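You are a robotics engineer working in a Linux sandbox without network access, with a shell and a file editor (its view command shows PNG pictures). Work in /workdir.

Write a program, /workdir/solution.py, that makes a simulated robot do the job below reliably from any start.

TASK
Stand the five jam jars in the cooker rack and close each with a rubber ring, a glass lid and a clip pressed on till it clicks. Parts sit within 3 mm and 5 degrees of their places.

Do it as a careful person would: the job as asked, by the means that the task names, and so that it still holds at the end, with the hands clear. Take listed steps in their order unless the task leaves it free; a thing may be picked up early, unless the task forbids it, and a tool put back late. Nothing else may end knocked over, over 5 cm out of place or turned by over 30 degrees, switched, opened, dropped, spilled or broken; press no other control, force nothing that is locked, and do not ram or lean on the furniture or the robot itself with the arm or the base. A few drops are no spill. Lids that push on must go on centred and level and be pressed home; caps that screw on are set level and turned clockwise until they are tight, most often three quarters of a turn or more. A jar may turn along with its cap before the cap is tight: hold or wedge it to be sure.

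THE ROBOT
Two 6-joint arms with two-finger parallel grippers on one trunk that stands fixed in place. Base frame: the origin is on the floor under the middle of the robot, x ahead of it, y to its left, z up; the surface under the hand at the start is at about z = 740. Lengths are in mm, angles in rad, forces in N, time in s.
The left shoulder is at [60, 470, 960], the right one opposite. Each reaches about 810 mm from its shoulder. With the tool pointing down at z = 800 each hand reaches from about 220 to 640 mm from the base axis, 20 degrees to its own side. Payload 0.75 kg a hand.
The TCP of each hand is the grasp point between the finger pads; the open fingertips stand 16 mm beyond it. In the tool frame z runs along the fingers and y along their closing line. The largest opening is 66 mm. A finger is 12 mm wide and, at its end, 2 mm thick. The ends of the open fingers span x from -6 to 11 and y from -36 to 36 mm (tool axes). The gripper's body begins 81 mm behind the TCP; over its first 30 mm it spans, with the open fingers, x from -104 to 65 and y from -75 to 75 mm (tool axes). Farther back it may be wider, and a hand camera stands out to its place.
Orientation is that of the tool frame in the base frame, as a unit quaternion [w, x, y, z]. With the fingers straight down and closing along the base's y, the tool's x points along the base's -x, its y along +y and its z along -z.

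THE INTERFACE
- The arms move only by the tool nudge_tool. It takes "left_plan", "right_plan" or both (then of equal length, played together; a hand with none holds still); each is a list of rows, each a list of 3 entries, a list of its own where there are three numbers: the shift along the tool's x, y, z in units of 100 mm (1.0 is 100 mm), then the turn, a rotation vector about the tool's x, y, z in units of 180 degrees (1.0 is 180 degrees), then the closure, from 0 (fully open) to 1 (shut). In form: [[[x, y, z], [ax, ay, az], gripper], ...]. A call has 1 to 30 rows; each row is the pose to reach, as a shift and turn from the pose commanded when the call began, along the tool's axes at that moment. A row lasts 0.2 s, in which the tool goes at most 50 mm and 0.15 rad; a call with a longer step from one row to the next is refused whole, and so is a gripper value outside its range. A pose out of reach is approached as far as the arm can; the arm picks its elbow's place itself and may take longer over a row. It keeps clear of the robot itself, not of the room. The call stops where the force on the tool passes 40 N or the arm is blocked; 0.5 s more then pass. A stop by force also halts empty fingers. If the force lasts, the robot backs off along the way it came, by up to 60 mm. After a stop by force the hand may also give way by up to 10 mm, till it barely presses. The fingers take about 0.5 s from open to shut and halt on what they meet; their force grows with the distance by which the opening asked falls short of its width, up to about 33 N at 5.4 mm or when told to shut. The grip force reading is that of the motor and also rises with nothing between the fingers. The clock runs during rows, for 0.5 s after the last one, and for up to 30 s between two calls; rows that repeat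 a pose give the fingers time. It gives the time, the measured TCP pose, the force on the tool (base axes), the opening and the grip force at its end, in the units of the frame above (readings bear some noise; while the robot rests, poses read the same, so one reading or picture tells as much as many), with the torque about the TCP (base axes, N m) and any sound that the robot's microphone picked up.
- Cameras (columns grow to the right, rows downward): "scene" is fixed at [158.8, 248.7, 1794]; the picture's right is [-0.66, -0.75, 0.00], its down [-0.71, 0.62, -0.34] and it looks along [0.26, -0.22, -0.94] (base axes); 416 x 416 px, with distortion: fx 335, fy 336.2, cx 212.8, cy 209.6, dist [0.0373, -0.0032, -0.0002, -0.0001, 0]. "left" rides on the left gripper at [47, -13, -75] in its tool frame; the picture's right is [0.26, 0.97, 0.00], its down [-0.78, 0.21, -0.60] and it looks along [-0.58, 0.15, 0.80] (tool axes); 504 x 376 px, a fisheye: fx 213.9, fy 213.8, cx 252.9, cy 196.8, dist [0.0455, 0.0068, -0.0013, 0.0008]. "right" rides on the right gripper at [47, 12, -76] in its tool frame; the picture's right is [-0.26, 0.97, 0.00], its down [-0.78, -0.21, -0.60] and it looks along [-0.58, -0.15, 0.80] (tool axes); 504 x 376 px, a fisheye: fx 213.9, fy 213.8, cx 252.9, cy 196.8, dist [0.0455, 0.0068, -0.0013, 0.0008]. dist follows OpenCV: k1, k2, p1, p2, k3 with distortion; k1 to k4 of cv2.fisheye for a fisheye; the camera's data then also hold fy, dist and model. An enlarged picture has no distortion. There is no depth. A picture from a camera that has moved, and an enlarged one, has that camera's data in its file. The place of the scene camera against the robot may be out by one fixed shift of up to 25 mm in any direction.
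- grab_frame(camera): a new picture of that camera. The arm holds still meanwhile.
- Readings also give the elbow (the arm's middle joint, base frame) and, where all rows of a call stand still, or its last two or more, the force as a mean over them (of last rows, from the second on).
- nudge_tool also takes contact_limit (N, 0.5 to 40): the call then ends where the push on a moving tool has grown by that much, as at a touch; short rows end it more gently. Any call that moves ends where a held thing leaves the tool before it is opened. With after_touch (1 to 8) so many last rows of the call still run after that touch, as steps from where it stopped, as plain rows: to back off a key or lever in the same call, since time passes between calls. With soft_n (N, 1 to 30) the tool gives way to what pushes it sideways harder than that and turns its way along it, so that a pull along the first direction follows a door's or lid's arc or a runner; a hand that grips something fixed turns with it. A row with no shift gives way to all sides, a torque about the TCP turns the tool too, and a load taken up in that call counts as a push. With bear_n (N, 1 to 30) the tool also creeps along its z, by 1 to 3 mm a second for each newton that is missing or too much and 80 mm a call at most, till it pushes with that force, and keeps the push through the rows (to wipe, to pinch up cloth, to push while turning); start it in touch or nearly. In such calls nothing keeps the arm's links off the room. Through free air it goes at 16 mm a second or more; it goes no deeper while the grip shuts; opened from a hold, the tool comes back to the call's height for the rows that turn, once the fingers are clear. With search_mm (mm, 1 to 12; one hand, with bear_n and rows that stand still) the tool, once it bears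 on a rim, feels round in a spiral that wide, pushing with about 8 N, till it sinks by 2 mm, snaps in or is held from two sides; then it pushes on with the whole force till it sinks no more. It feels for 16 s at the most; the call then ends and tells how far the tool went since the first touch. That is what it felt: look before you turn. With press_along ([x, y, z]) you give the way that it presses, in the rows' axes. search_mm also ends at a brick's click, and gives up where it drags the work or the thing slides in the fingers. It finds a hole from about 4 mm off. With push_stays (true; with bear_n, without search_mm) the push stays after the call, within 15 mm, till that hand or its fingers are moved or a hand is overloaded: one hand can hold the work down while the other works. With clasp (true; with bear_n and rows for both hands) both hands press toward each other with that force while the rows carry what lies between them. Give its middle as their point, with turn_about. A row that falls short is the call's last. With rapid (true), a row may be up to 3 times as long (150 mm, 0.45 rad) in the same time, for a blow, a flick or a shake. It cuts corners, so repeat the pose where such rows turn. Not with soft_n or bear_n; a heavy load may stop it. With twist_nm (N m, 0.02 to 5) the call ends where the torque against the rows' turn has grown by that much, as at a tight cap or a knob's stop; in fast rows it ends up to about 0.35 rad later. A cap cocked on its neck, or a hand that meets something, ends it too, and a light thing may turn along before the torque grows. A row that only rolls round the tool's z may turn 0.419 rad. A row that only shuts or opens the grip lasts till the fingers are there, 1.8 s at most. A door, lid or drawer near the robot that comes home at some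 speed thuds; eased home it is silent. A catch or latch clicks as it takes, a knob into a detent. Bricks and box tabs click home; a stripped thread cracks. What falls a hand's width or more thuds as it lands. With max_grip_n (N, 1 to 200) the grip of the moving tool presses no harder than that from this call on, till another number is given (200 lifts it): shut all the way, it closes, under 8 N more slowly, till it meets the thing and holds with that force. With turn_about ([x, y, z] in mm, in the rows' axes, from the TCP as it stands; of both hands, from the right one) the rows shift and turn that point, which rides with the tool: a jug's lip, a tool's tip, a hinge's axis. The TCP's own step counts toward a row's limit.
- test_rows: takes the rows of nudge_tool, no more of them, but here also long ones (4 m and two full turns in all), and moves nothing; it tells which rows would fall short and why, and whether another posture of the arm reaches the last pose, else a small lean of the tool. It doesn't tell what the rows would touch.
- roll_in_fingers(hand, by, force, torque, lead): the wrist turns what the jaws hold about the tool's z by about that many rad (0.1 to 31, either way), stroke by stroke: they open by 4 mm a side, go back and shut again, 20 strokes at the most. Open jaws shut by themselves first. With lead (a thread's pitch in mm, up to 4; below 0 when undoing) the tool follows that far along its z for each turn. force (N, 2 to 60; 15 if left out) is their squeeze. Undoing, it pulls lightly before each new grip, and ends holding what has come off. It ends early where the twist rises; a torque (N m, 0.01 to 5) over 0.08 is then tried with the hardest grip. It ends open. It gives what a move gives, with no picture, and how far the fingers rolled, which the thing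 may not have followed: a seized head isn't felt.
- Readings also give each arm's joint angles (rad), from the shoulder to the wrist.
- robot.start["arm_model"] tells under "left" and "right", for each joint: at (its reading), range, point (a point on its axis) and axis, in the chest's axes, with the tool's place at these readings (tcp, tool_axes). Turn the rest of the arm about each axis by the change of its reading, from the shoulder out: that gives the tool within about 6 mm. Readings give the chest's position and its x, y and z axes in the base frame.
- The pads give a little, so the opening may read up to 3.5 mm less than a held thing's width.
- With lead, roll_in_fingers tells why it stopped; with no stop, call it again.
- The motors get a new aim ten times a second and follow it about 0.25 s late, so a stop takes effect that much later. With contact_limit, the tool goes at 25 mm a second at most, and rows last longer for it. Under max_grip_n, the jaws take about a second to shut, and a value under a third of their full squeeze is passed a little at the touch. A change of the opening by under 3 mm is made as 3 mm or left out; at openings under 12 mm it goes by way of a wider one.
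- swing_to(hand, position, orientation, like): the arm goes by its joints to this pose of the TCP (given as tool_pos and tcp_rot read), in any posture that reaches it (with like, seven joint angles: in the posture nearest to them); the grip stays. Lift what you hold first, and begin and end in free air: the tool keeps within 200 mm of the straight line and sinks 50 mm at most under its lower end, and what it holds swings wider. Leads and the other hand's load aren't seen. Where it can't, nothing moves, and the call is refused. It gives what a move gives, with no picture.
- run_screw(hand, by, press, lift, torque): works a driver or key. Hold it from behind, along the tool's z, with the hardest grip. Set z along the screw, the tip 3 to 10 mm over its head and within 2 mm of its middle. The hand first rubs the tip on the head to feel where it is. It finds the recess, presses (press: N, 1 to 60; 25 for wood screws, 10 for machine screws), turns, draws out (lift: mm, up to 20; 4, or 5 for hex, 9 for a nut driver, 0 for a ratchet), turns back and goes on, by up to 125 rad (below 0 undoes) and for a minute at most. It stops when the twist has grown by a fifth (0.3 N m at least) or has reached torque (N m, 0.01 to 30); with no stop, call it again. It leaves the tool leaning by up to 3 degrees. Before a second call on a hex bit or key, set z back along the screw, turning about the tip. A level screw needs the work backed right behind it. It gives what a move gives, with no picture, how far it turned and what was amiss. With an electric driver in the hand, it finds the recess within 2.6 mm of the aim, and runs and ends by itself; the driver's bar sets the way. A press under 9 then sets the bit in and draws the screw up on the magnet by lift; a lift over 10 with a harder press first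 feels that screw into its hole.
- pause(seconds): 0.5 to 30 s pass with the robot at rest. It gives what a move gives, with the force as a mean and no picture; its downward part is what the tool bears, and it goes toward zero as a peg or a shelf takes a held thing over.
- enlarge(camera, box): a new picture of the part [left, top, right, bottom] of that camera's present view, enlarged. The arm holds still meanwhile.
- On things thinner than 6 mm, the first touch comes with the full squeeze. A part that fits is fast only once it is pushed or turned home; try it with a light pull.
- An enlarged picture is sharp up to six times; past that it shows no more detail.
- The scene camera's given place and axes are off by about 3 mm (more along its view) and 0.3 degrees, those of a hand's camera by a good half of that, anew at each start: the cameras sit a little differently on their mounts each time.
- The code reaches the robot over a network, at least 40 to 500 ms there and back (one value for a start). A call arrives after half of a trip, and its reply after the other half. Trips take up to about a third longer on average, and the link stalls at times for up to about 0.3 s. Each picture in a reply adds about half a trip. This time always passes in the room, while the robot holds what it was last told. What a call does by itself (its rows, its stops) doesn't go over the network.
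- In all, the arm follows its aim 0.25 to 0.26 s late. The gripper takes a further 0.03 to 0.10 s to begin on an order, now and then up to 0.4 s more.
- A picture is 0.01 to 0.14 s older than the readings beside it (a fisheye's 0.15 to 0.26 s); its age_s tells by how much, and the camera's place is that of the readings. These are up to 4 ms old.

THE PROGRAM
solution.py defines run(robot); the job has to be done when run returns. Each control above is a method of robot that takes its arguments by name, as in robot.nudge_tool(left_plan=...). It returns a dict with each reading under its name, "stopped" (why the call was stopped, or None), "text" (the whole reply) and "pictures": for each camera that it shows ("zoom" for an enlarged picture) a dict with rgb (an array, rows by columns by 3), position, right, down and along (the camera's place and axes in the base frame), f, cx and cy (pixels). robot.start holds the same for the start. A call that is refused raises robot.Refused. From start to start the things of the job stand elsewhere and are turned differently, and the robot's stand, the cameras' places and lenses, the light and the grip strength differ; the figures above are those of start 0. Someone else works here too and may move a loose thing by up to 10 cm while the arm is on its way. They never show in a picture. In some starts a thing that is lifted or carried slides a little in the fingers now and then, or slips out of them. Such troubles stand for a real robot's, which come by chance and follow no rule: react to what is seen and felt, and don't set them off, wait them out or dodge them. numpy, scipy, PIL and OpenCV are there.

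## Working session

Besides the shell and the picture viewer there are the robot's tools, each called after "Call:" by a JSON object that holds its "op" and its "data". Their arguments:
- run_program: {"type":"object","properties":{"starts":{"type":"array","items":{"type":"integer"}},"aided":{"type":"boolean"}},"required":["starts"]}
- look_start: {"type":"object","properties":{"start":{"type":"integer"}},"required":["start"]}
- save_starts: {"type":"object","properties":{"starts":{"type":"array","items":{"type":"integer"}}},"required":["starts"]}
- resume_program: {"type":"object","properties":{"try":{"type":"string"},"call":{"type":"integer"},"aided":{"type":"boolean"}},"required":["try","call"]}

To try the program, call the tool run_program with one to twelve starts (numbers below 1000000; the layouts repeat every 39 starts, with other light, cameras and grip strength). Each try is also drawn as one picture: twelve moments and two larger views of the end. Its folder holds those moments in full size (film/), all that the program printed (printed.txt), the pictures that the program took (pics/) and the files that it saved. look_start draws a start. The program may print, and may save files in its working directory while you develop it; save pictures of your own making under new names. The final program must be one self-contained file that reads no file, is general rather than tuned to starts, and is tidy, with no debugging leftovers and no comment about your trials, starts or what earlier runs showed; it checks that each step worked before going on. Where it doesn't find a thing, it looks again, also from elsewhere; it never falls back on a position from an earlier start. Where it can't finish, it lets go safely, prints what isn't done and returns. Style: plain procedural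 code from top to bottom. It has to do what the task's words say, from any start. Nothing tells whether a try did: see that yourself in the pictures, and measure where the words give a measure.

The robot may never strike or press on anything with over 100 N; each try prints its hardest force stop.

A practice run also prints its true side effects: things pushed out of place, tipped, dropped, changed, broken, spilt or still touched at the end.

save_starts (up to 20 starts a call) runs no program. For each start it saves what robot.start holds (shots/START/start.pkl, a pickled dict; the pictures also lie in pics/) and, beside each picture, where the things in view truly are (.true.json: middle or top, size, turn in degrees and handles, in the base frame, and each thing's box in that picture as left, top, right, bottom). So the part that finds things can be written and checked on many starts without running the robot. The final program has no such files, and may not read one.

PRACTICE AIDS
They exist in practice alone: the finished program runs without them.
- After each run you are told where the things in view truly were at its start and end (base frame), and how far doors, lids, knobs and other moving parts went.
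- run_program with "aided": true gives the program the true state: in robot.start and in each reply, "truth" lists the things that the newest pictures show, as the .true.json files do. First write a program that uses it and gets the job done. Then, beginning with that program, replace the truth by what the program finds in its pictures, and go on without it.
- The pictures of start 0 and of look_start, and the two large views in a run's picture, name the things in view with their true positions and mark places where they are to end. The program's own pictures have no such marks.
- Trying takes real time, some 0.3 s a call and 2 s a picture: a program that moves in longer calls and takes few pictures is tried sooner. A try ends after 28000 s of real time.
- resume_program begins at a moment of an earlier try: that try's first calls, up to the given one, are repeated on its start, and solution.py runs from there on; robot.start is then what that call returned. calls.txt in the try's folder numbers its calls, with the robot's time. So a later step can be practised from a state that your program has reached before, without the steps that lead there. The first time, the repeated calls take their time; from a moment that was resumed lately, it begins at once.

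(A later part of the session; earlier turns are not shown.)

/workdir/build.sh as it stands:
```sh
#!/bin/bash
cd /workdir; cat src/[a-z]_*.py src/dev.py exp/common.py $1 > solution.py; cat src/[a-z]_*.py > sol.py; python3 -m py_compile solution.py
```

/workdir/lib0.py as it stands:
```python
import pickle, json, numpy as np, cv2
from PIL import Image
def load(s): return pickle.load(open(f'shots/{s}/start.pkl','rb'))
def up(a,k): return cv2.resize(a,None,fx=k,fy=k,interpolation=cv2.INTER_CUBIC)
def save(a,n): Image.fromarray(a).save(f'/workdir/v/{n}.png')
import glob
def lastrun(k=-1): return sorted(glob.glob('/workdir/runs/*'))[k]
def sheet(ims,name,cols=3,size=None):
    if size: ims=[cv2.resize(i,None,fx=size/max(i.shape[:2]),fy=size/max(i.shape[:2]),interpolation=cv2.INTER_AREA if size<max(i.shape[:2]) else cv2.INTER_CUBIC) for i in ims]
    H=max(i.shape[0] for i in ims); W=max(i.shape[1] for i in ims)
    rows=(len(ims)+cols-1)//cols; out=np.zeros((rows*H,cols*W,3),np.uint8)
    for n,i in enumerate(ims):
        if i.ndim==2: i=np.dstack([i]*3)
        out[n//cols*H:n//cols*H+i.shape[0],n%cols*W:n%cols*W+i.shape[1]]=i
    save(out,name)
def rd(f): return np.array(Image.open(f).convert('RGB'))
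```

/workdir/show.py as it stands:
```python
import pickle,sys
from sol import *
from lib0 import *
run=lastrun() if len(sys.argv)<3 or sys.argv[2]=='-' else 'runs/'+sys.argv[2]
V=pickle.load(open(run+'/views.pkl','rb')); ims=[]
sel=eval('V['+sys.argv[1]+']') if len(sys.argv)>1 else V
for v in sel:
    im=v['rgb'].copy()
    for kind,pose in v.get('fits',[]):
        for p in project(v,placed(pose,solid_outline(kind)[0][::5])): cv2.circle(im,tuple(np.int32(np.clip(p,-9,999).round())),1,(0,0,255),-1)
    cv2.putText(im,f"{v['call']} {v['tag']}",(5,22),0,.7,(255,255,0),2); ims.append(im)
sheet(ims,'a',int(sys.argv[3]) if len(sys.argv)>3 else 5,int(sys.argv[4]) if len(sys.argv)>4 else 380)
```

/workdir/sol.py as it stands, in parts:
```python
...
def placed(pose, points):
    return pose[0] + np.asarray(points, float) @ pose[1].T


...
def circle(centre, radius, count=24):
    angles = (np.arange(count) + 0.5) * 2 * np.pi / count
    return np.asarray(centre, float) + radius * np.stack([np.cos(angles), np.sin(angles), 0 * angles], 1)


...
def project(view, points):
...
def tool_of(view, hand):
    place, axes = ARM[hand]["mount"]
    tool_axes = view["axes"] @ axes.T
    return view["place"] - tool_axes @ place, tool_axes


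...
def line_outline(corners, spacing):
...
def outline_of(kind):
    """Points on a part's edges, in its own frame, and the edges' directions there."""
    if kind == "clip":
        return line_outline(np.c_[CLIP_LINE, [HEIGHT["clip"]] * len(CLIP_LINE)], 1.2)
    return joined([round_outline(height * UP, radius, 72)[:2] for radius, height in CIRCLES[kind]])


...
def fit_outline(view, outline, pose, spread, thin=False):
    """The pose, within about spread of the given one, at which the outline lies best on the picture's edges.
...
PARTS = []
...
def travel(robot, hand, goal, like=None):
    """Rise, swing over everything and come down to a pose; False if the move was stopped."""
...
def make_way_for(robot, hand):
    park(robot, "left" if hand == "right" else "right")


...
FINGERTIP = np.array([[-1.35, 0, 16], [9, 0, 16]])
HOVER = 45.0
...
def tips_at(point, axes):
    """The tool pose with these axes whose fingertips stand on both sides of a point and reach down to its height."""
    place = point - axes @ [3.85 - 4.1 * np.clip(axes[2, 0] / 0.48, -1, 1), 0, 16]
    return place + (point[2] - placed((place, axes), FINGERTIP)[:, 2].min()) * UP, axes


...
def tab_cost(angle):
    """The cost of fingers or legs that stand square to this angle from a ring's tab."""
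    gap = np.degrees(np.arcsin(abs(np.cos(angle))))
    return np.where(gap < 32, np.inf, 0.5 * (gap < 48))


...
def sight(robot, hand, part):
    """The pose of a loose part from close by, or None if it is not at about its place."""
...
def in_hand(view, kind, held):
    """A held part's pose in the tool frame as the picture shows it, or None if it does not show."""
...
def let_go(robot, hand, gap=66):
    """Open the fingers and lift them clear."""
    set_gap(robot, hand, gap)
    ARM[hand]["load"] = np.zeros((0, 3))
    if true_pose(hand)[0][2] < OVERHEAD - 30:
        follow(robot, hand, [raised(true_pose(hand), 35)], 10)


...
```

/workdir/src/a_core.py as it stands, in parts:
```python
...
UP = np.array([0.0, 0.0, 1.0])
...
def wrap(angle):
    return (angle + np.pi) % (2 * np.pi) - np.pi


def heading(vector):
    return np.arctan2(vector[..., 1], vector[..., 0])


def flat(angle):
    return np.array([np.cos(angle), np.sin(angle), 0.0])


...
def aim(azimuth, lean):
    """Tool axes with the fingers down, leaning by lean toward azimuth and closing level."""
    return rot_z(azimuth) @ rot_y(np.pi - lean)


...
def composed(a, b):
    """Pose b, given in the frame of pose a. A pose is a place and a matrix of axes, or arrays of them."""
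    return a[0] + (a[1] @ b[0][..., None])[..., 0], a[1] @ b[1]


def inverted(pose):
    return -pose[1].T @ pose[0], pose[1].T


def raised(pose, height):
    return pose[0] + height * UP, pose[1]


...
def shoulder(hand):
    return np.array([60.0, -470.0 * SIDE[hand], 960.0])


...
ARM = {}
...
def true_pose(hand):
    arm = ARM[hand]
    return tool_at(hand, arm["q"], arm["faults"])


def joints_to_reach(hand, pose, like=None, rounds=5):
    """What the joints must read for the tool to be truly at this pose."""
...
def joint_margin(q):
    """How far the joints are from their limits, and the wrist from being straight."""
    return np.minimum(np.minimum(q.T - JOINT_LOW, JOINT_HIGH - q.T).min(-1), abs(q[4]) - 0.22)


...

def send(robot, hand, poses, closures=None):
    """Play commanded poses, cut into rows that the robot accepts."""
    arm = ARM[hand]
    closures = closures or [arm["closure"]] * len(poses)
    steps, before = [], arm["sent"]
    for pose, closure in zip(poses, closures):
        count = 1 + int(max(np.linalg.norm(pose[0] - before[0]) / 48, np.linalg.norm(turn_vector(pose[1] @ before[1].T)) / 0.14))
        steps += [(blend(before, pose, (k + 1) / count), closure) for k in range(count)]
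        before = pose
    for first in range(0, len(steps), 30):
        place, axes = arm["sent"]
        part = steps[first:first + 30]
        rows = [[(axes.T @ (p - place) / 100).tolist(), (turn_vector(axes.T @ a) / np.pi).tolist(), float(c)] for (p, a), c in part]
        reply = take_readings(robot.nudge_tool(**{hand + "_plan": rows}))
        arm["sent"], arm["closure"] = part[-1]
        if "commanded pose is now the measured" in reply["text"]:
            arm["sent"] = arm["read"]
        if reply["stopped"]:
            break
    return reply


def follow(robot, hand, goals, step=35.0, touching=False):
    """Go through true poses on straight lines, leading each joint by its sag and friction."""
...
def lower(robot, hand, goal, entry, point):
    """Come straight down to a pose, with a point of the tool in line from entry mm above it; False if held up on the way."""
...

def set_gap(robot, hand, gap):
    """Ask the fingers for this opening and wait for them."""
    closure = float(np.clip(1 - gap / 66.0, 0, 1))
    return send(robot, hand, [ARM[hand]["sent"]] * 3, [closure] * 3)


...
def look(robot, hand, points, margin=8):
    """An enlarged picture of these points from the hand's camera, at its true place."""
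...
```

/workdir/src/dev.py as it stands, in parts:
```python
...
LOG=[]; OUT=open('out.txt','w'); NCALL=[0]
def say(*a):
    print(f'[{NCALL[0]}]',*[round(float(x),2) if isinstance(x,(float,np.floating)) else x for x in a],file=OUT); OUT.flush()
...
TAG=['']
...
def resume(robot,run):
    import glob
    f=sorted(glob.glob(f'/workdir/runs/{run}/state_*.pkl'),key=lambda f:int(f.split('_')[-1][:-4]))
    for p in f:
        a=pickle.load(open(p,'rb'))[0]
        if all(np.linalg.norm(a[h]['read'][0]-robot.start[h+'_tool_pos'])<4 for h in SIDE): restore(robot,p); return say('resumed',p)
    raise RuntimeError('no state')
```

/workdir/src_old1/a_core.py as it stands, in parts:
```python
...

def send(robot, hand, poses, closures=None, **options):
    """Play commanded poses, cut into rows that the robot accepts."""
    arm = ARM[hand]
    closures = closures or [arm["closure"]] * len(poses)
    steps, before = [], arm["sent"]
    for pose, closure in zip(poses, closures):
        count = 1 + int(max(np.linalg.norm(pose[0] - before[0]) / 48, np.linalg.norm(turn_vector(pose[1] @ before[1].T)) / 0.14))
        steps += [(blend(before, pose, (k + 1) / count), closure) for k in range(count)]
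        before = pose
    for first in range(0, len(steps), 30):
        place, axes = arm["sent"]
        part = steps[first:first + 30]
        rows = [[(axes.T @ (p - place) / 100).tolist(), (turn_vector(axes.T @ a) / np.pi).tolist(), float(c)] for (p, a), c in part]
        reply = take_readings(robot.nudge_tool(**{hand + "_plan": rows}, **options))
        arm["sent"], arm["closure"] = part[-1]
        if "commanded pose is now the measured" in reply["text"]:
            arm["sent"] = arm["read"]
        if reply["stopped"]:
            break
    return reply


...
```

```bash
cd /workdir; cat runs/010_start6/out.txt | cut -c1-200 | head -70; tail -60 runs/010_start6/solution.py | cut -c1-260
```

```text
[34] left 10 [array([-0.2,  0. , -0.1]), array([ 0.1,  0.1, -0. ]), array([0. , 0.1, 0. ]), array([ 0.2, -0. ,  0.3]), array([-0.1, -0.2, -0.3]), array([-0.1, -0.1,  0. ]), array([-0. ,  0.2,  0.1]), 
[66] right 10 [array([-0. ,  0. ,  0.1]), array([0.1, 0.2, 0. ]), array([-0.1, -0.2, -0. ]), array([ 0.1, -0. ,  0.1]), array([-0.2,  0.2, -0.1]), array([-0.1, -0.1,  0.1]), array([ 0. ,  0.1, -0. ]),
[72] jar [-2.1  0.6  0.9] True 3 [-0.4 -0.2  0.4] [ -6.  -36.  -16.3  -2.9  -4.1  -5.    6.   -4.4  -6.8   4.    4.    5. ]
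[73] skip jar 0 30
[77] jar [ 1.4 -1.9  2.6] True 3 [-0.6  0.3  1.1] [ -6.  -33.2 -16.3  -5.   -3.2  -5.    5.4  -3.6  -4.    3.7   2.5   8.9]
[81] jar [ 0.5 -2.3  0.5] True 2 [ 0.1 -0.3  0.4] [ -7.2 -33.2 -16.3  -5.   -1.6  -8.5   5.4  -3.7  -3.1   4.4   1.8   8.9]
[86] jar [ 1.3  0.8 -0.6] True 3 [ 0.6 -0.  -0.7] [ -6.1 -33.2 -15.2  -5.    1.3  -6.4   4.9  -3.3  -4.5   2.7   0.9   6.6]
[95] jar2 [-1.7 -2.  -1.9] False 6 [-0.2  0.9 -1.1] [ -4.6 -32.5 -17.1  -2.3   3.9  -7.    4.9  -4.5  -5.7   5.3   2.7   5. ]
[96] skip jar2 20 55
[102] clip [-2.2 -0.4 -1.5] True 4 [-0.2 -0.2 -0.2] [ -4.6 -35.3 -15.8  -1.8   4.7  -8.3   4.9  -5.2  -6.8   2.2   1.8   5. ]
[103] skip clip 0 30
[105] clip [-0.6 -1.  -0.6] True 1 [-0.3 -0.4  0.9] [ -4.6 -35.  -15.8  -1.8   4.1  -7.3   4.9  -6.8  -5.6   2.2   1.8   2.2]
[109] clip [-1.8 -1.5 -2.4] True 2 [ 0.5  0.3 -1. ] [ -5.5 -35.  -15.8   1.    3.8  -4.5   4.9  -9.6  -5.    2.4   1.2   0.9]
[117] clip [0.9 1.3 1.6] False 6 [0.7 0.4 0.4] [ -5.5 -35.  -15.8   1.    2.6  -4.5   4.9  -8.6  -4.9   2.4   1.2   2.1]
[121] clip [-2.4 -1.4  2.3] True 2 [ 0.   0.  -0.2] [ -5.8 -35.  -15.8   1.    1.2  -4.5   4.9  -6.3  -5.    2.4   1.2   2.1]
[131] lid [1.1 2.6 1.1] True 5 [0.2 0.2 0.1] [ -6.  -36.  -14.   -4.1  -1.4  -5.4   6.  -10.9  -2.8   1.9   3.3   5. ]
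[132] skip lid 0 30
[135] lid [1.8 1.1 2.3] True 2 [-0.5 -0.4  0.1] [ -6.  -36.  -14.   -4.1  -0.5  -7.1   6.   -9.3  -0.5   5.1   2.6   5. ]
[139] lid [ 1.2 -2.3  0.7] True 2 [-0.3 -0.4  0.8] [ -6.  -36.  -13.2  -3.1  -0.8  -6.7   5.4  -6.7  -2.1   4.6  -0.2   3.5]
[145] ring [ 1.  -2.4  0.7] True 3 [0.2 0.6 0. ] [ -6.  -38.5 -13.7  -3.1  -3.2  -7.9   4.7  -7.3  -0.2   4.3   0.3   3.5]
[150] ring [-1.  -2.5 -0.9] True 3 [-0.1 -0.5  0.3] [ -6.  -38.5 -13.4  -0.3  -3.   -6.2   4.7  -7.1  -2.2   3.2   0.3   0.7]
[155] ring [-0.3  1.5  0.3] True 3 [-0.4  0.1  0.6] [ -6.  -38.5 -12.5  -0.3  -1.3  -7.2   4.7  -6.2  -3.    3.9  -1.    0.7]
[157] ring [-0.5 -0.3 -1. ] True 0 [-0.5 -0.3 -1. ] [ -6.  -38.5 -12.5  -2.    1.1  -7.2   4.7  -5.8  -4.7   3.9  -1.    2.2]
[158] skip ring 0 48
[179] real 167.77 cpu 3.04

# ---- development only
import pickle, sys, time, traceback
np.set_printoptions(precision=1, suppress=True, linewidth=220)
LOG=[]; OUT=open('out.txt','w'); NCALL=[0]
def say(*a):
    print(f'[{NCALL[0]}]',*[round(float(x),2) if isinstance(x,(float,np.floating)) else x for x in a],file=OUT); OUT.flush()
class Spy:
    def __init__(s,r): s.r=r; s.start=r.start; s.Refused=r.Refused; s.truth=r.start.get('truth')
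    def __getattr__(s,n):
        f=getattr(s.r,n)
        def g(**kw):
            rep=f(**kw); NCALL[0]+=1
            if 'truth' in rep: s.truth=rep['truth']
            if rep.get('stopped'): say('STOP',rep['stopped'][:200])
            for l in rep['text'].split('\n'):
                if any(w in l for w in ('sound','click','thud','heard','short','reach','slid','left the')): say('TEXT',l[:200])
            return rep
        return g
VIEWS=[]
_look=look
def look(robot,hand,points,margin=8):
    v=_look(robot,hand,points,margin); v['call']=NCALL[0]; v['tag']=TAG[0]; v['mount']=ARM[hand]['mount']; v['gap']=ARM[hand]['gap']; v['rack']=dict(RACK); VIEWS.append(v); return v
TAG=['']
def truth(robot,name): return [t for t in robot.start['truth'] if t['name']==name]
def run(robot):
    robot=Spy(robot); t0=time.time()
    try: main(robot)
    except Exception: say(traceback.format_exc()); print('EXC')
    say('real',time.time()-t0,'cpu',time.process_time())
    pickle.dump(VIEWS,open('views.pkl','wb')); pickle.dump(ARM,open('arm.pkl','wb'))
def aided_start(robot,hands=('left','right')):
    set_up_arms(robot); t=truth(robot,'cooker rack')[0]
    RACK.update(centre=at_height(t['centre'],PLATE),yaw=np.radians(t['yaw']))
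    park(robot,'right'); park(robot,'left')
    for h in hands:
        calibrate(robot,h); say(h,len(ARM[h]['located']),[ (tool_at(h,q,ARM[h]['faults'])[0]-s[0]) for q,s in ARM[h]['located']]); park(robot,h)
def tour(robot,h,P,rad,tag,views):
    TAG[0]=tag; az=heading(P-shoulder(h))
    for sw,lean,dist in views:
        pose=pose_looking_at(h,P,az+np.radians(sw),np.radians(lean),dist,0.33)
        if joint_margin(h,pose)<0: say('skip',tag,sw,lean); continue
        follow(robot,h,[(at_height(true_pose(h)[0],890),true_pose(h)[1]),(at_height(pose[0],890),pose[1]),pose])
        e0=true_pose(h)[0]-pose[0]; n=NCALL[0]; ok=settle(robot,h,pose); say(tag,e0,ok,NCALL[0]-n,true_pose(h)[0]-pose[0],ARM[h]['lag'].ravel()*1000)
        look(robot,h,np.vstack([circle(P+UP*rad[1],rad[0]),circle(P-UP*rad[1],rad[0])]))
    follow(robot,h,[(at_height(true_pose(h)[0],900),true_pose(h)[1])])
def main(robot):
    aided_start(robot)
    V=[(0,0,170),(0,30,170),(50,20,170),(-50,20,170),(0,48,170)]
    tour(robot,'left',np.array([322,236,773.]),(30,35),'jar',[(s,l,d+20) for s,l,d in V[:4]]+[(0,-15,190)])
    tour(robot,'left',np.array([555,235,773.]),(30,35),'jar2',[(20,40,190),(20,55,190)])
    tour(robot,'left',np.array([300,110,746.]),(45,8),'clip',V[:4]+[(0,-15,170),(-90,0,170)])
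    park(robot,'left')
    tour(robot,'right',np.array([317,-168,746.]),(32,8),'lid',V[:4])
    tour(robot,'right',np.array([531,-292,760.]),(36,8),'ring',V)
    TAG[0]='finger'
    for h in SIDE:
        swing(robot,h,(np.array([380,-300.*SIDE[h],950]),aim(0,0)))
        for g in (66,40,10,0):
            set_gap(robot,h,g); look(robot,h,np.array([[0,-38,22.],[0,38,22],[12,0,-10],[-10,0,0]])@true_pose(h)[1].T+true_pose(h)[0])
```

```bash
cd /workdir; cat runs/012_start6/out.txt | cut -c1-200 | head -70; sed -n '/^def aided_start/,$p' runs/012_start6/solution.py | cut -c1-260 | tail -60
```

```text
[131] [[530.   25.5 748. ]
 [472.6  94.  748. ]
 [389.8  60.5 748. ]
 [396.  -28.6 748. ]
 [482.7 -50.2 748. ]] [396.  -28.6 748. ]
[139] goto [ 1.  -0.7  0.8] True 5 [-0.3  0.3 -0.8]
[140] relook jar [(0.77, array([418.5, 231.2, 740. ]))]
[147] down [-0.7 -0.2  4.9] [-0.8  0.2 -1.7] F [-1.5 -0.1  0.7]
[148] grip 0 -> 54.9 33.2
[150] inhand jar 0.81 [ 0.2  0.4 -0.4] [ 0.1  0.4 -0. ] gap 54.9
[160] goto [-2.8 -0.3 -6.5] False 6 [-1.4 -1.   0.7]
[161] inhand jar 0.85 [-0.2 -0.1  0.1] [ 0.1 -0.2 -0.1] gap 54.9
[169] down [ 0.1 -1.1  5. ] [-0.  -1.4  1.2] F [-0.1 -0.1  0.2]
[170] inhand jar 0.81 [0.2 0.3 0. ] [-0.2  0.2  0.1] gap 54.9
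[171] grip 66 -> 65.8 0.1
[173] placed jar 0.79 [ 0.7 -1.3  0.5] [ 0.5 -0.6]
[176] kept state
[182] goto [-0.4  0.9  2.5] True 3 [0.1 0.  0.3]
[183] relook ring [(0.96, array([ 531.6, -201.5,  760. ]))]
[188] down [ 0.1 -0.1  3.8] [1.  0.4 0.9] F [-1.1 -1.7  1.4]
[189] grip 54 -> 54.0 0.7
[191] inhand ring 0.98 [-2.2  0.3  1. ] [-0.3 -0.5  0.1] gap 54.0
[198] goto [0.1 2.2 1.6] True 3 [-0.5 -0.3  0.3]
[199] inhand ring 0.98 [-0.1 -0.   0.2] [ 0.1 -0.2 -0. ] gap 54.0
[203] down [0.4 1.3 4.7] [-0.1  1.1  2.3] F [0.5 0.1 1.9]
[204] inhand ring 0.98 [ 0.1 -0.   0.1] [ 0.2  1.6 -0.1] gap 54.0
[205] grip 66 -> 66.1 0.1
[207] placed ring 0.97 [-0.   0.  -0.4] [-0.  -0.4]
[207] kept state
[214] goto [3.1 2.3 2.5] True 3 [ 0.3 -0.5  0.6]
[215] relook lid [(0.81, array([ 431.8, -230.4,  740. ]))]
[221] down [1.  0.5 3.5] [0.4 0.9 1.3] F [-0.1  1.2  0.6]
[222] grip 50 -> 54.6 31.7
[224] inhand lid 0.73 [-0.   0.1  0.2] [ 0.  -0.2 -0. ] gap 54.6
[234] goto [-1.4  1.9 -2.1] False 6 [-0.3 -0.3  1.1]
[235] inhand lid 0.79 [ 0.  0. -0.] [ 0.   0.1 -0. ] gap 54.6
[239] down [-0.9 -0.2  5.3] [-0.5  0.3 -0.5] F [0.1 0.2 1.5]
[240] inhand lid 0.92 [-0.1 -0.1  0. ] [ 0.2 -0.2 -0.1] gap 54.6
[241] grip 66 -> 65.5 0.1
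[243] placed lid 0.85 [0.6 0.5 0.4] [0.1 0.5]
[246] kept state
[246] real 115.65 cpu 2.15
```

```bash
cd /workdir; grep -n -A45 "^def pick" runs/012_start6/solution.py | cut -c1-220 | head -90; grep -n "ring" runs/012_start6/solution.py | tail -8 | cut -c1-250; python3 - <<'E'
import pickle
L=pickle.load(open('runs/019_start6/log.pkl','rb'))
for l in L:
    if l['call'] in (290,291,317,318,331,332,356,357,372,373,389,390): print(l['call'],l['rep']['right_finger_gap'],l['rep']['right_grasp_force'])
E
```

```text
1:"""Stand five jam jars in the cooker rack and close each with a ring, a lid and a clip."""
248:    """Bring the tool to a true pose in free air, correcting till the readings agree."""
515:HEIGHT = {"jar": 66.0, "ring": 2.0, "lid": 11.0, "clip": 14.0}
518:           "ring": [(28, 2), (21.2, 2)],
615:    if kind == "ring":
626:    """A ring's pose, turned so that its x axis points along the tab, or None if no tab shows."""
741:    move_round(robot,'right','ring',np.array([532,-201,760.]),t,.35,-2,54,2.5,above=22); keep()
290 52.9 30.1
291 53.8 0.0
317 55.2 11.8
318 54.3 0.6
331 54.9 8.1
332 52.4 0.1
356 53.2 30.9
357 53.2 0.0
372 54.9 8.6
373 52.1 0.0
389 54.9 8.7
390 52.4 0.1
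```

```bash
cd /workdir; python3 - <<'E'
import pickle
from sol import *
from lib0 import *
V=pickle.load(open('runs/019_start6/views.pkl','rb'))
ims=[]
for v in V:
    if v['call'] in (300,):
        im=cv2.resize(v['rgb'],None,fx=2,fy=2,interpolation=cv2.INTER_CUBIC)
        for r,z,c in ((25,760,(0,0,255)),(28,760,(0,255,0)),(25,750,(0,0,255)),(19,764,(255,0,255))):
            for p in project(v,circle(np.array([606.4,-149.9,z]),r,60)): cv2.circle(im,tuple(np.int32((2*p+.5).round())),1,c,-1)
        h,w=im.shape[:2]; ims.append(im[int(h*.3):int(h*.9),int(w*.25):int(w*.85)])
sheet(ims,'a',1,700)
E
```

```text
(no output)
```

View /workdir/v/a.png

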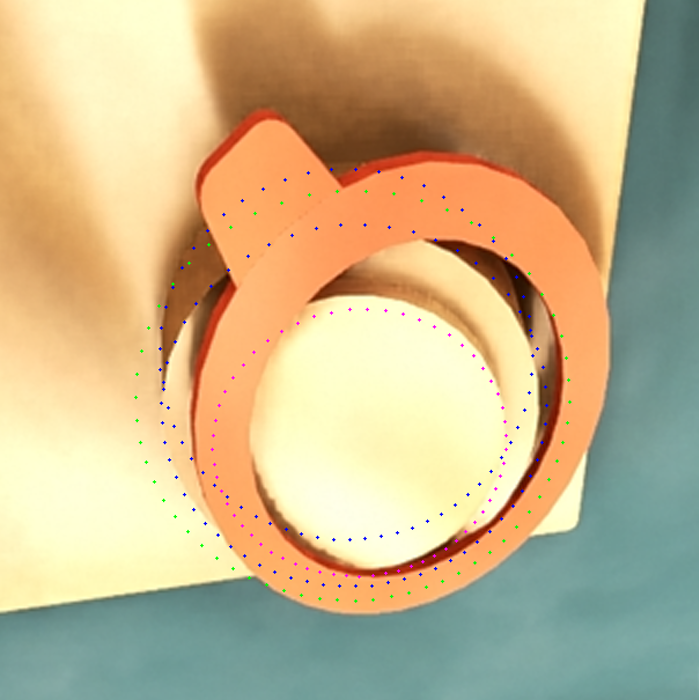

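```bash
cd /workdir; python3 - <<'E'
import re
s=open('src/a_core.py').read()
s=s.replace('def send(robot, hand, poses, closures=None):','def send(robot, hand, poses, closures=None, **options):')
s=s.replace('robot.nudge_tool(**{hand + "_plan": rows})','robot.nudge_tool(**{hand + "_plan": rows}, **options)')
s=s.replace('''def set_gap(robot, hand, gap):
    """Ask the fingers for this opening and wait for them."""
    closure = float(np.clip(1 - gap / 66.0, 0, 1))
    return send(robot, hand, [ARM[hand]["sent"]] * 3, [closure] * 3)''','''def set_gap(robot, hand, gap, force=200):
    """Ask the fingers for this opening, with no more than this force, and wait for them."""
    closure = float(np.clip(1 - gap / 66.0, 0, 1))
    return send(robot, hand, [ARM[hand]["sent"]] * 3, [closure] * 3, max_grip_n=force)''')
open('src/a_core.py','w').write(s)
E
cat > exp/e9.py <<'E'
def main(robot):
    resume(robot,'019_start6'); hand='right'; make_way_for(robot,hand); arm=ARM[hand]
    rings=sorted([p for p in PARTS if p['kind']=='ring'],key=lambda p:p['pose'][0][0])
    for part,(gap,force,tab) in zip(rings,((0,2,0),(0,5,0),(0,12,0),(0,200,1),(54.5,200,0))):
        TAG[0]=f'{gap},{force},{tab}'; say('---',TAG[0])
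        az=heading(part['pose'][0]-shoulder(hand))
        goal=tips_at(part['pose'][0]-1.5*UP,aim(az,np.radians(25)))
        travel(robot,hand,raised(goal,HOVER),joints_to_reach(hand,goal))
        pose=sight(robot,hand,part); t=heading(pose[1][:,0]); say('tab',np.degrees(wrap(t-az)))
        if tab:
            a=t if abs(wrap(t-az))<np.pi/2 else t+np.pi
            goal=tips_at(pose[0]+35*flat(t)-2.5*UP,aim(a,np.radians(25))); set_gap(robot,hand,30)
        else:
            a=min(az+np.radians(np.arange(-60,61,10)),key=lambda a:tab_cost(a-t)+abs(a-az)*.1)
            goal=tips_at(pose[0]-2.5*UP,aim(a,np.radians(25)))
        say('margin',joint_margin(joints_to_reach(hand,goal)))
        follow(robot,hand,[raised(goal,40)],20)
        lower(robot,hand,goal,7,FINGERTIP.mean(0)); say('miss',true_pose(hand)[0]-goal[0])
        pts=circle(pose[0],42); look(robot,hand,pts)
        r=set_gap(robot,hand,gap,force); say('grip',r[hand+'_finger_gap'],r[hand+'_grasp_force'])
        r=send(robot,hand,[arm['sent']]*4); say('grip',r[hand+'_finger_gap'],r[hand+'_grasp_force'])
        look(robot,hand,pts); held=composed(inverted(true_pose(hand)),pose)
        follow(robot,hand,[raised(true_pose(hand),25)],6); r=LOG[-1]['rep']; say('lifted',r[hand+'_finger_gap'],r[hand+'_grasp_force'])
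        in_hand(look(robot,hand,pts+25*UP),'ring',held)
        lower(robot,hand,raised(goal,1),5,FINGERTIP.mean(0)); let_go(robot,hand,30 if tab else 66); set_gap(robot,hand,66)
E
./build.sh exp/e9.py
```

```text
(no output)
```

Call:
{"op": "resume_program", "data": {"try": "019_start6", "call": 278}}

```text
start 6: the program ran to its end; ended at 561 s after 116 calls; force stops 0; side effects: none; picture: runs/020_start6/film.png
truly, at the start (base frame, mm): cooker rack middle [467.0, 19.0, 761.0], turned -89.0 degrees; jam jar middle [480.0, 485.0, 773.0], turned -49.0 degrees; rubber ring middle [605.0, -162.0, 761.0], turned -68.0 degrees; glass lid middle [317.0, -168.0, 745.0], turned -137.0 degrees; jam jar middle [751.0, 328.0, 773.0], turned 145.0 degrees; rubber ring middle [609.0, -244.0, 761.0], turned -123.0 degrees; glass lid middle [430.0, -230.0, 745.0], turned -112.0 degrees; jam jar middle [555.0, 235.0, 773.0], turned 65.0 degrees; rubber ring middle [612.0, -333.0, 761.0], turned -83.0 degrees; glass lid middle [390.0, -327.0, 745.0], turned -131.0 degrees; jam jar middle [322.0, 236.0, 773.0], turned 9.0 degrees; rubber ring middle [528.0, -210.0, 761.0], turned -48.0 degrees; glass lid middle [310.0, -1.0, 745.0], turned 179.0 degrees; jam jar middle [444.0, 232.0, 773.0], turned 167.0 degrees; rubber ring middle [531.0, -292.0, 761.0], turned -103.0 degrees; glass lid middle [288.0, -338.0, 745.0], turned -141.0 degrees
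truly, at the end (base frame, mm): cooker rack middle [467.0, 18.0, 761.0], turned -89.0 degrees; jam jar middle [493.0, -55.0, 781.0], turned 161.0 degrees; rubber ring middle [614.0, -138.0, 761.0], turned -73.0 degrees; glass lid middle [317.0, -168.0, 745.0], turned -137.0 degrees; jam jar middle [407.0, 61.0, 781.0], turned 144.0 degrees; rubber ring middle [615.0, -215.0, 761.0], turned -120.0 degrees; glass lid middle [430.0, -230.0, 745.0], turned -112.0 degrees; jam jar middle [546.0, 18.0, 781.0], turned 5.0 degrees; rubber ring middle [623.0, -309.0, 761.0], turned -81.0 degrees; glass lid middle [390.0, -327.0, 745.0], turned -131.0 degrees; jam jar middle [408.0, -29.0, 781.0], turned -81.0 degrees; rubber ring middle [538.0, -189.0, 761.0], turned -46.0 degrees; glass lid middle [310.0, -1.0, 745.0], turned 179.0 degrees; jam jar middle [492.0, 90.0, 781.0], turned 122.0 degrees; rubber ring middle [543.0, -270.0, 761.0], turned -101.0 degrees; glass lid middle [288.0, -338.0, 745.0], turned -141.0 degrees
EXC
```

```bash
cd /workdir; cut -c1-200 runs/020_start6/out.txt; python3 show.py : - 5 300
```

```text
[278] resumed /workdir/runs/019_start6/state_278.pkl
[281] --- 0,2,0
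[285]   sight ring 0.96 [ 1.2  0.8 -0.2] deg [  0.   0. 133.]
[285] tab -164.66
[285] margin 0.19
[290] miss [-0.3  0.2  0.5]
[292] grip 54.0 3.7
[293] grip 54.0 2.6
[295] STOP stopped in row 5 (right hand): the held thing left the tool; the commanded pose is now the measured one
[295] TEXT stopped in row 5 (right hand): the held thing left the tool; the commanded pose is now the measured one
[295] lifted 43.1 0.1
[296]   held ring 0.33 [-0.6  0.4 -2.5] deg [-1.3 -3.8  0.1]
[306] --- 0,5,0
[311]   sight ring 0.97 [ 16.3 -15.8  -0.3] deg [  -0.   -0. -171.]
[311] tab 152.09
[311] margin 0.13
[319] miss [2.4 1.1 0. ]
[321] grip 55.7 5.0
[322] grip 55.7 5.5
[324] STOP stopped in row 5 (right hand): the held thing left the tool; the commanded pose is now the measured one
[324] TEXT stopped in row 5 (right hand): the held thing left the tool; the commanded pose is now the measured one
[324] lifted 26.3 0.1
[325]   held ring 0.26 [-2.8 -3.3 -4.7] deg [ 2.7 -1.1  0.1]
[335] --- 0,12,0
[340]   sight ring 0.98 [13.2  6.6 -0.2] deg [  0.   0. 151.]
[340] tab 172.57
[340] margin 0.22
[346] miss [-0.7 -0.2  0.1]
[348] grip 55.2 10.0
[349] grip 55.2 9.4
[351] STOP stopped in row 5 (right hand): the held thing left the tool; the commanded pose is now the measured one
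[351] TEXT stopped in row 5 (right hand): the held thing left the tool; the commanded pose is now the measured one
[351] lifted 33.3 0.2
[352]   held ring 0.34 [3.4 4.  4.5] deg [ 3.9 -1.1  0.2]
[362] --- 0,200,1
[367]   sight ring 0.95 [ 8.6 24.   0. ] deg [  -0.   -0. -151.]
[367] tab 130.08
[368] margin 0.26
[376] miss [1.2 1.5 3.4]
[378] grip 0.0 25.6
[379] grip 0.0 25.6
[381] lifted 0.0 26.0
[382]   held ring 0.15 [-3.8 -1.3 -4.3] deg [2.5 2.5 0. ]
[389] --- 54.5,200,0
[394]   sight ring 0.51 [ 6.2 17.7  0.4] deg [  0.   0. 165.]
[394] Traceback (most recent call last):
  File "solution.py", line 1226, in run
    try: main(robot)
         ~~~~^^^^^^^
  File "solution.py", line 1247, in main
    pose=sight(robot,hand,part); t=heading(pose[1][:,0]); say('tab',np.degrees(wrap(t-az)))
                                           ~~~~^^^
TypeError: 'NoneType' object is not subscriptable

[394] real 186.4 cpu 2.09
```

View /workdir/v/a.png

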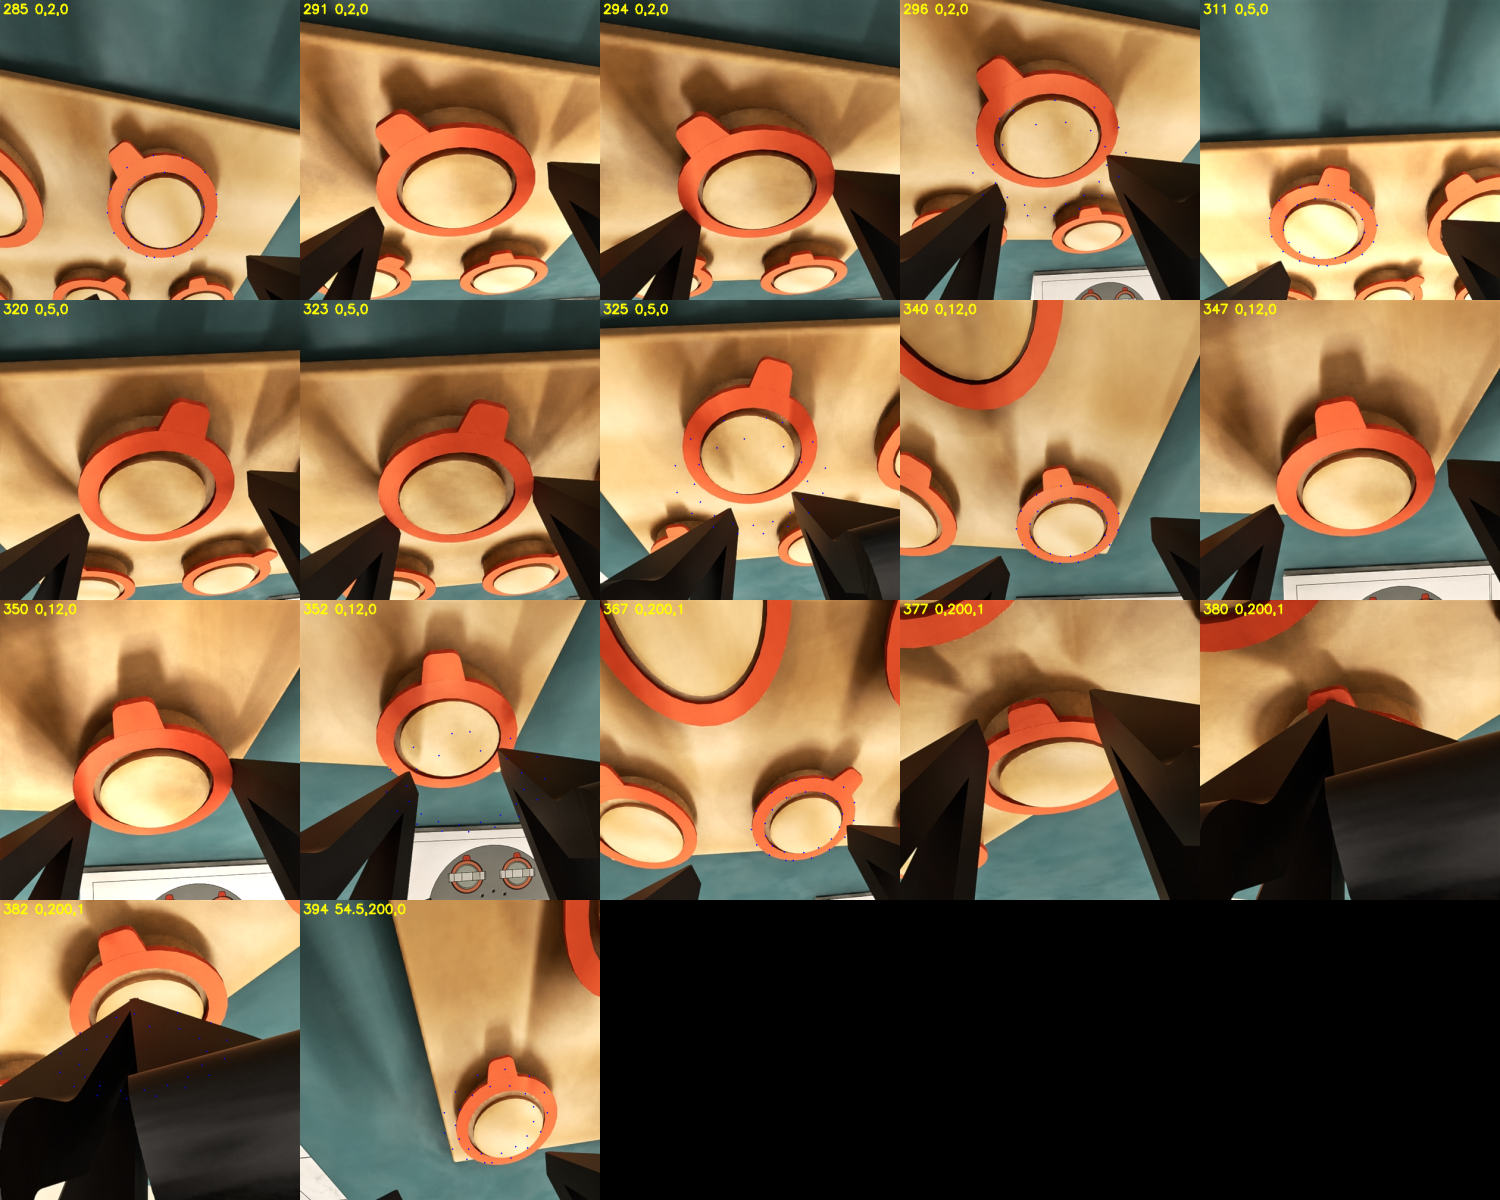

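```bash
cd /workdir; grep -n -A22 "^def move_round" runs/012_start6/solution.py | cut -c1-240; python3 - <<'E'
import pickle
from sol import *
from lib0 import *
np.set_printoptions(precision=1,suppress=True,linewidth=200)
ims=[]
for run,calls in (('012_start6',(191,199,204)),('020_start6',(294,323,350))):
  V=pickle.load(open(f'runs/{run}/views.pkl','rb'))
  for v in V:
    if v['call'] in calls:
        ARM['right']=dict(mount=v['mount'])
        tool=tool_of(v,'right')
        best=None
        p0=(placed(tool,[4,0,14]),np.eye(3))
        pose,q=fit_outline(v,outline_of('ring'),p0,[7,7,7,.05,.05,0])
        pose,q=fit_outline(v,outline_of('ring'),pose,[2,2,2,.05,.05,0])
        h=composed(inverted(tool),pose)
        print(run,v['call'],round(q,2),'ring mid in tool',placed(h,[0,0,1]),'lean',np.degrees(np.arcsin(tool[1][2,0])),'tips below ring bottom',pose[0][2]-placed(tool,FINGERTIP)[:,2],'mount',v['mount'][0],'ringz',pose[0][2], v['gap'])
        im=v['rgb'].copy()
        for s in (-1,1):
            g=v['gap']/2
            for p in project(v,placed(tool,line_outline(np.array([[10,s*g,6],[9, s*g, 16], [-1.35, s*g, 16], [-5, s*g, 6]]), 0.8)[0])): cv2.circle(im,tuple(np.int32(p.round())),1,(0,255,0),-1)
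        for p in project(v,placed(pose,outline_of('ring')[0])): cv2.circle(im,tuple(np.int32(p.round())),1,(0,0,255),-1)
        ims.append(im)
sheet(ims,'a',3,450)
E
```

```text
725:def move_round(robot,h,kind,p,target,lean,gz,gap,drop,sw=0,above=30):
726-    TAG[0]=kind
727-    ax=aim(heading(p-shoulder(h))+sw,lean); goto(robot,h,up(tip_pose(p+gz*UP,ax,0),45)); part,v=relook(robot,h,kind,p)
728-    g=tip_pose(part[0]+gz*UP,ax,0); settle(robot,h,up(g,HEIGHT[kind]-gz+8)); down(robot,h,g); grip(robot,h,gap)
729-    held=rel(true_pose(h),part); follow(robot,h,[up(g,25)],step=10); held=inhand(robot,h,kind,held)
730-    ax2=aim(heading(target-shoulder(h))+sw,lean); g2=(target-ax2@held[0],ax2)
731-    goto(robot,h,up(g2,above),z=925 if kind=='jar' else 880); held=inhand(robot,h,kind,held); g2=(target-ax2@held[0],ax2); settle(robot,h,up(g2,above-8))
732-    down(robot,h,up(g2,drop)); inhand(robot,h,kind,held); grip(robot,h,66); follow(robot,h,[up(g2,45)],step=12)
733-    v=look(robot,h,np.vstack([circle(target,40),circle(target+UP*HEIGHT[kind],40)])); p2,q=fit_outline(v,outline_of(kind),(target,np.eye(3)),[3,3,3,.1,.1,0]); v['fit']=p2; v['kind']=kind
734-    say('placed',kind,round(q,2),p2[0]-target,np.degrees(p2[1][:2,2])); return p2
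735-def main(robot):
736-    restore(robot,'/workdir/runs/011_start6/state_131.pkl')
737-    S=on_rack(SOCKETS); t=S[np.argmin(S[:,0]+0.3*S[:,1])]; say(S,t)
738-    jar=move_round(robot,'left','jar',np.array([417,231,740.]),t,.35,48,0,0.5)
739-    follow(robot,'left',[up(true_pose('left'),60)]); park(robot,'left'); keep()
740-    t=at_height(jar[0],PLATE+60)
741-    move_round(robot,'right','ring',np.array([532,-201,760.]),t,.35,-2,54,2.5,above=22); keep()
742-    move_round(robot,'right','lid',np.array([432,-231,740.]),t+2*UP,.35,2,50,.5,above=22)
743-    follow(robot,'right',[up(true_pose('right'),60)]); park(robot,'right'); keep()
012_start6 191 0.98 ring mid in tool [ 7.2 -0.1 15.2] lean -20.459985030620032 tips below ring bottom [-3.3  0.4] mount [ 47.4  12.7 -77.7] ringz 784.009603352757 54.0
012_start6 199 1.0 ring mid in tool [ 7.1 -0.1 15.2] lean -19.652672984937418 tips below ring bottom [-3.1  0.4] mount [ 47.4  12.7 -77.7] ringz 830.3203036351622 54.0
012_start6 204 0.98 ring mid in tool [ 7.2 -0.  15.4] lean -20.16004112941953 tips below ring bottom [-3.4  0.2] mount [ 47.4  12.7 -77.7] ringz 812.7950461668011 54.0
020_start6 294 0.98 ring mid in tool [ 7.6 -0.2 13.7] lean -25.60452859182945 tips below ring bottom [-2.8  1.7] mount [ 47.6  12.7 -77.8] ringz 759.1342162005199 54.0
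020_start6 323 0.96 ring mid in tool [ 8.9 -0.  13.1] lean -24.47020653960088 tips below ring bottom [-2.6  1.7] mount [ 47.6  12.7 -77.8] ringz 759.3901180802402 55.7
020_start6 350 0.97 ring mid in tool [ 4.7 -0.1 12.4] lean -25.178043008039563 tips below ring bottom [-0.3  4.1] mount [ 47.6  12.7 -77.8] ringz 759.6269547725004 55.2
```

View /workdir/v/a.png

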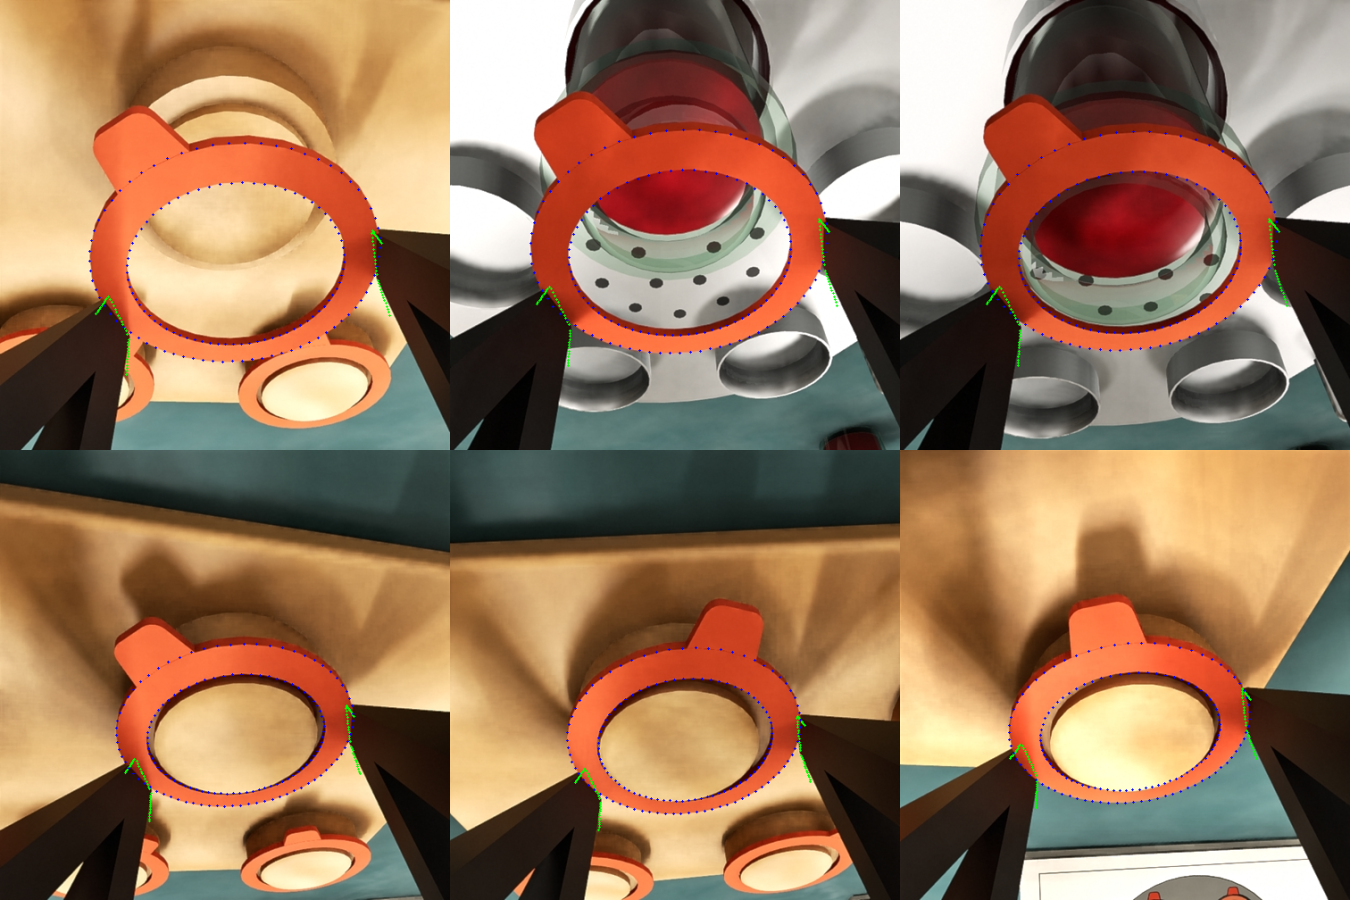

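```bash
cd /workdir; cat > exp/e9.py <<'E'
def main(robot):
    resume(robot,'019_start6'); hand='right'; make_way_for(robot,hand); arm=ARM[hand]
    rings=sorted([p for p in PARTS if p['kind']=='ring'],key=lambda p:p['pose'][0][0])
    for part,(gap,force,tab,deep) in zip(rings,((0,200,1,6),(0,3,0,6),(0,200,0,6),(54,200,0,6),(54,200,0,2))):
        TAG[0]=f'{gap},{force},{tab},{deep}'; say('---',TAG[0])
        az=heading(part['pose'][0]-shoulder(hand))
        goal=tips_at(part['pose'][0]-1.5*UP,aim(az,np.radians(25)))
        travel(robot,hand,raised(goal,HOVER),joints_to_reach(hand,goal))
        pose=sight(robot,hand,part); t=heading(pose[1][:,0]); say('tab',np.degrees(wrap(t-az)))
        if tab:
            a=t if abs(wrap(t-az))<np.pi/2 else t+np.pi
            goal=tips_at(pose[0]+35*flat(t)-deep*UP,aim(a,np.radians(25))); set_gap(robot,hand,30)
        else:
            a=min(az+np.radians(np.arange(-60,61,10)),key=lambda a:tab_cost(a-t)+abs(a-az)*.1)
            goal=tips_at(pose[0]-deep*UP,aim(a,np.radians(25)))
        follow(robot,hand,[raised(goal,40)],20)
        lower(robot,hand,goal,deep+5,FINGERTIP.mean(0)); say('miss',true_pose(hand)[0]-goal[0])
        pts=circle(pose[0],44)
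        r=set_gap(robot,hand,gap,force); say('grip',r[hand+'_finger_gap'],r[hand+'_grasp_force'])
        held=composed(inverted(true_pose(hand)),pose); p0=true_pose(hand)
        for up in (0,3,7,14,25):
            if up: follow(robot,hand,[raised(p0,up)],3)
            r=LOG[-1]['rep']; say('lifted',true_pose(hand)[0]-p0[0],r[hand+'_finger_gap'],r[hand+'_grasp_force'],arm['force'])
            h=in_hand(look(robot,hand,pts+(true_pose(hand)[0]-p0[0])),'ring',held)
            if h is not None: say('     in tool',placed(h,[0,0,1]))
        if r[hand+'_grasp_force']>.4 and r[hand+'_finger_gap']>5: lower(robot,hand,raised(goal,1),5,FINGERTIP.mean(0))
        let_go(robot,hand,30 if tab else 66); set_gap(robot,hand,66)
E
./build.sh exp/e9.py
```

```text
(no output)
```

Call:
{"op": "resume_program", "data": {"try": "019_start6", "call": 278}}

```text
start 6: the program ran to its end; ended at 577 s after 137 calls; force stops 0; side effects: none; picture: runs/021_start6/film.png
truly, at the start (base frame, mm): cooker rack middle [467.0, 19.0, 761.0], turned -89.0 degrees; jam jar middle [480.0, 485.0, 773.0], turned -49.0 degrees; rubber ring middle [605.0, -162.0, 761.0], turned -68.0 degrees; glass lid middle [317.0, -168.0, 745.0], turned -137.0 degrees; jam jar middle [751.0, 328.0, 773.0], turned 145.0 degrees; rubber ring middle [609.0, -244.0, 761.0], turned -123.0 degrees; glass lid middle [430.0, -230.0, 745.0], turned -112.0 degrees; jam jar middle [555.0, 235.0, 773.0], turned 65.0 degrees; rubber ring middle [612.0, -333.0, 761.0], turned -83.0 degrees; glass lid middle [390.0, -327.0, 745.0], turned -131.0 degrees; jam jar middle [322.0, 236.0, 773.0], turned 9.0 degrees; rubber ring middle [528.0, -210.0, 761.0], turned -48.0 degrees; glass lid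 middle [310.0, -1.0, 745.0], turned 179.0 degrees; jam jar middle [444.0, 232.0, 773.0], turned 167.0 degrees; rubber ring middle [531.0, -292.0, 761.0], turned -103.0 degrees; glass lid middle [288.0, -338.0, 745.0], turned -141.0 degrees
truly, at the end (base frame, mm): cooker rack middle [467.0, 18.0, 761.0], turned -89.0 degrees; jam jar middle [493.0, -55.0, 781.0], turned 161.0 degrees; rubber ring middle [609.0, -156.0, 760.0], turned -85.0 degrees; glass lid middle [317.0, -168.0, 745.0], turned -137.0 degrees; jam jar middle [407.0, 61.0, 781.0], turned 144.0 degrees; rubber ring middle [619.0, -249.0, 761.0], turned -125.0 degrees; glass lid middle [430.0, -230.0, 745.0], turned -112.0 degrees; jam jar middle [546.0, 18.0, 781.0], turned 5.0 degrees; rubber ring middle [620.0, -339.0, 761.0], turned -87.0 degrees; glass lid middle [390.0, -327.0, 745.0], turned -131.0 degrees; jam jar middle [408.0, -29.0, 781.0], turned -81.0 degrees; rubber ring middle [539.0, -213.0, 761.0], turned -50.0 degrees; glass lid middle [310.0, -1.0, 745.0], turned 179.0 degrees; jam jar middle [492.0, 90.0, 781.0], turned 122.0 degrees; rubber ring middle [538.0, -296.0, 761.0], turned -103.0 degrees; glass lid middle [288.0, -338.0, 745.0], turned -141.0 degrees
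```

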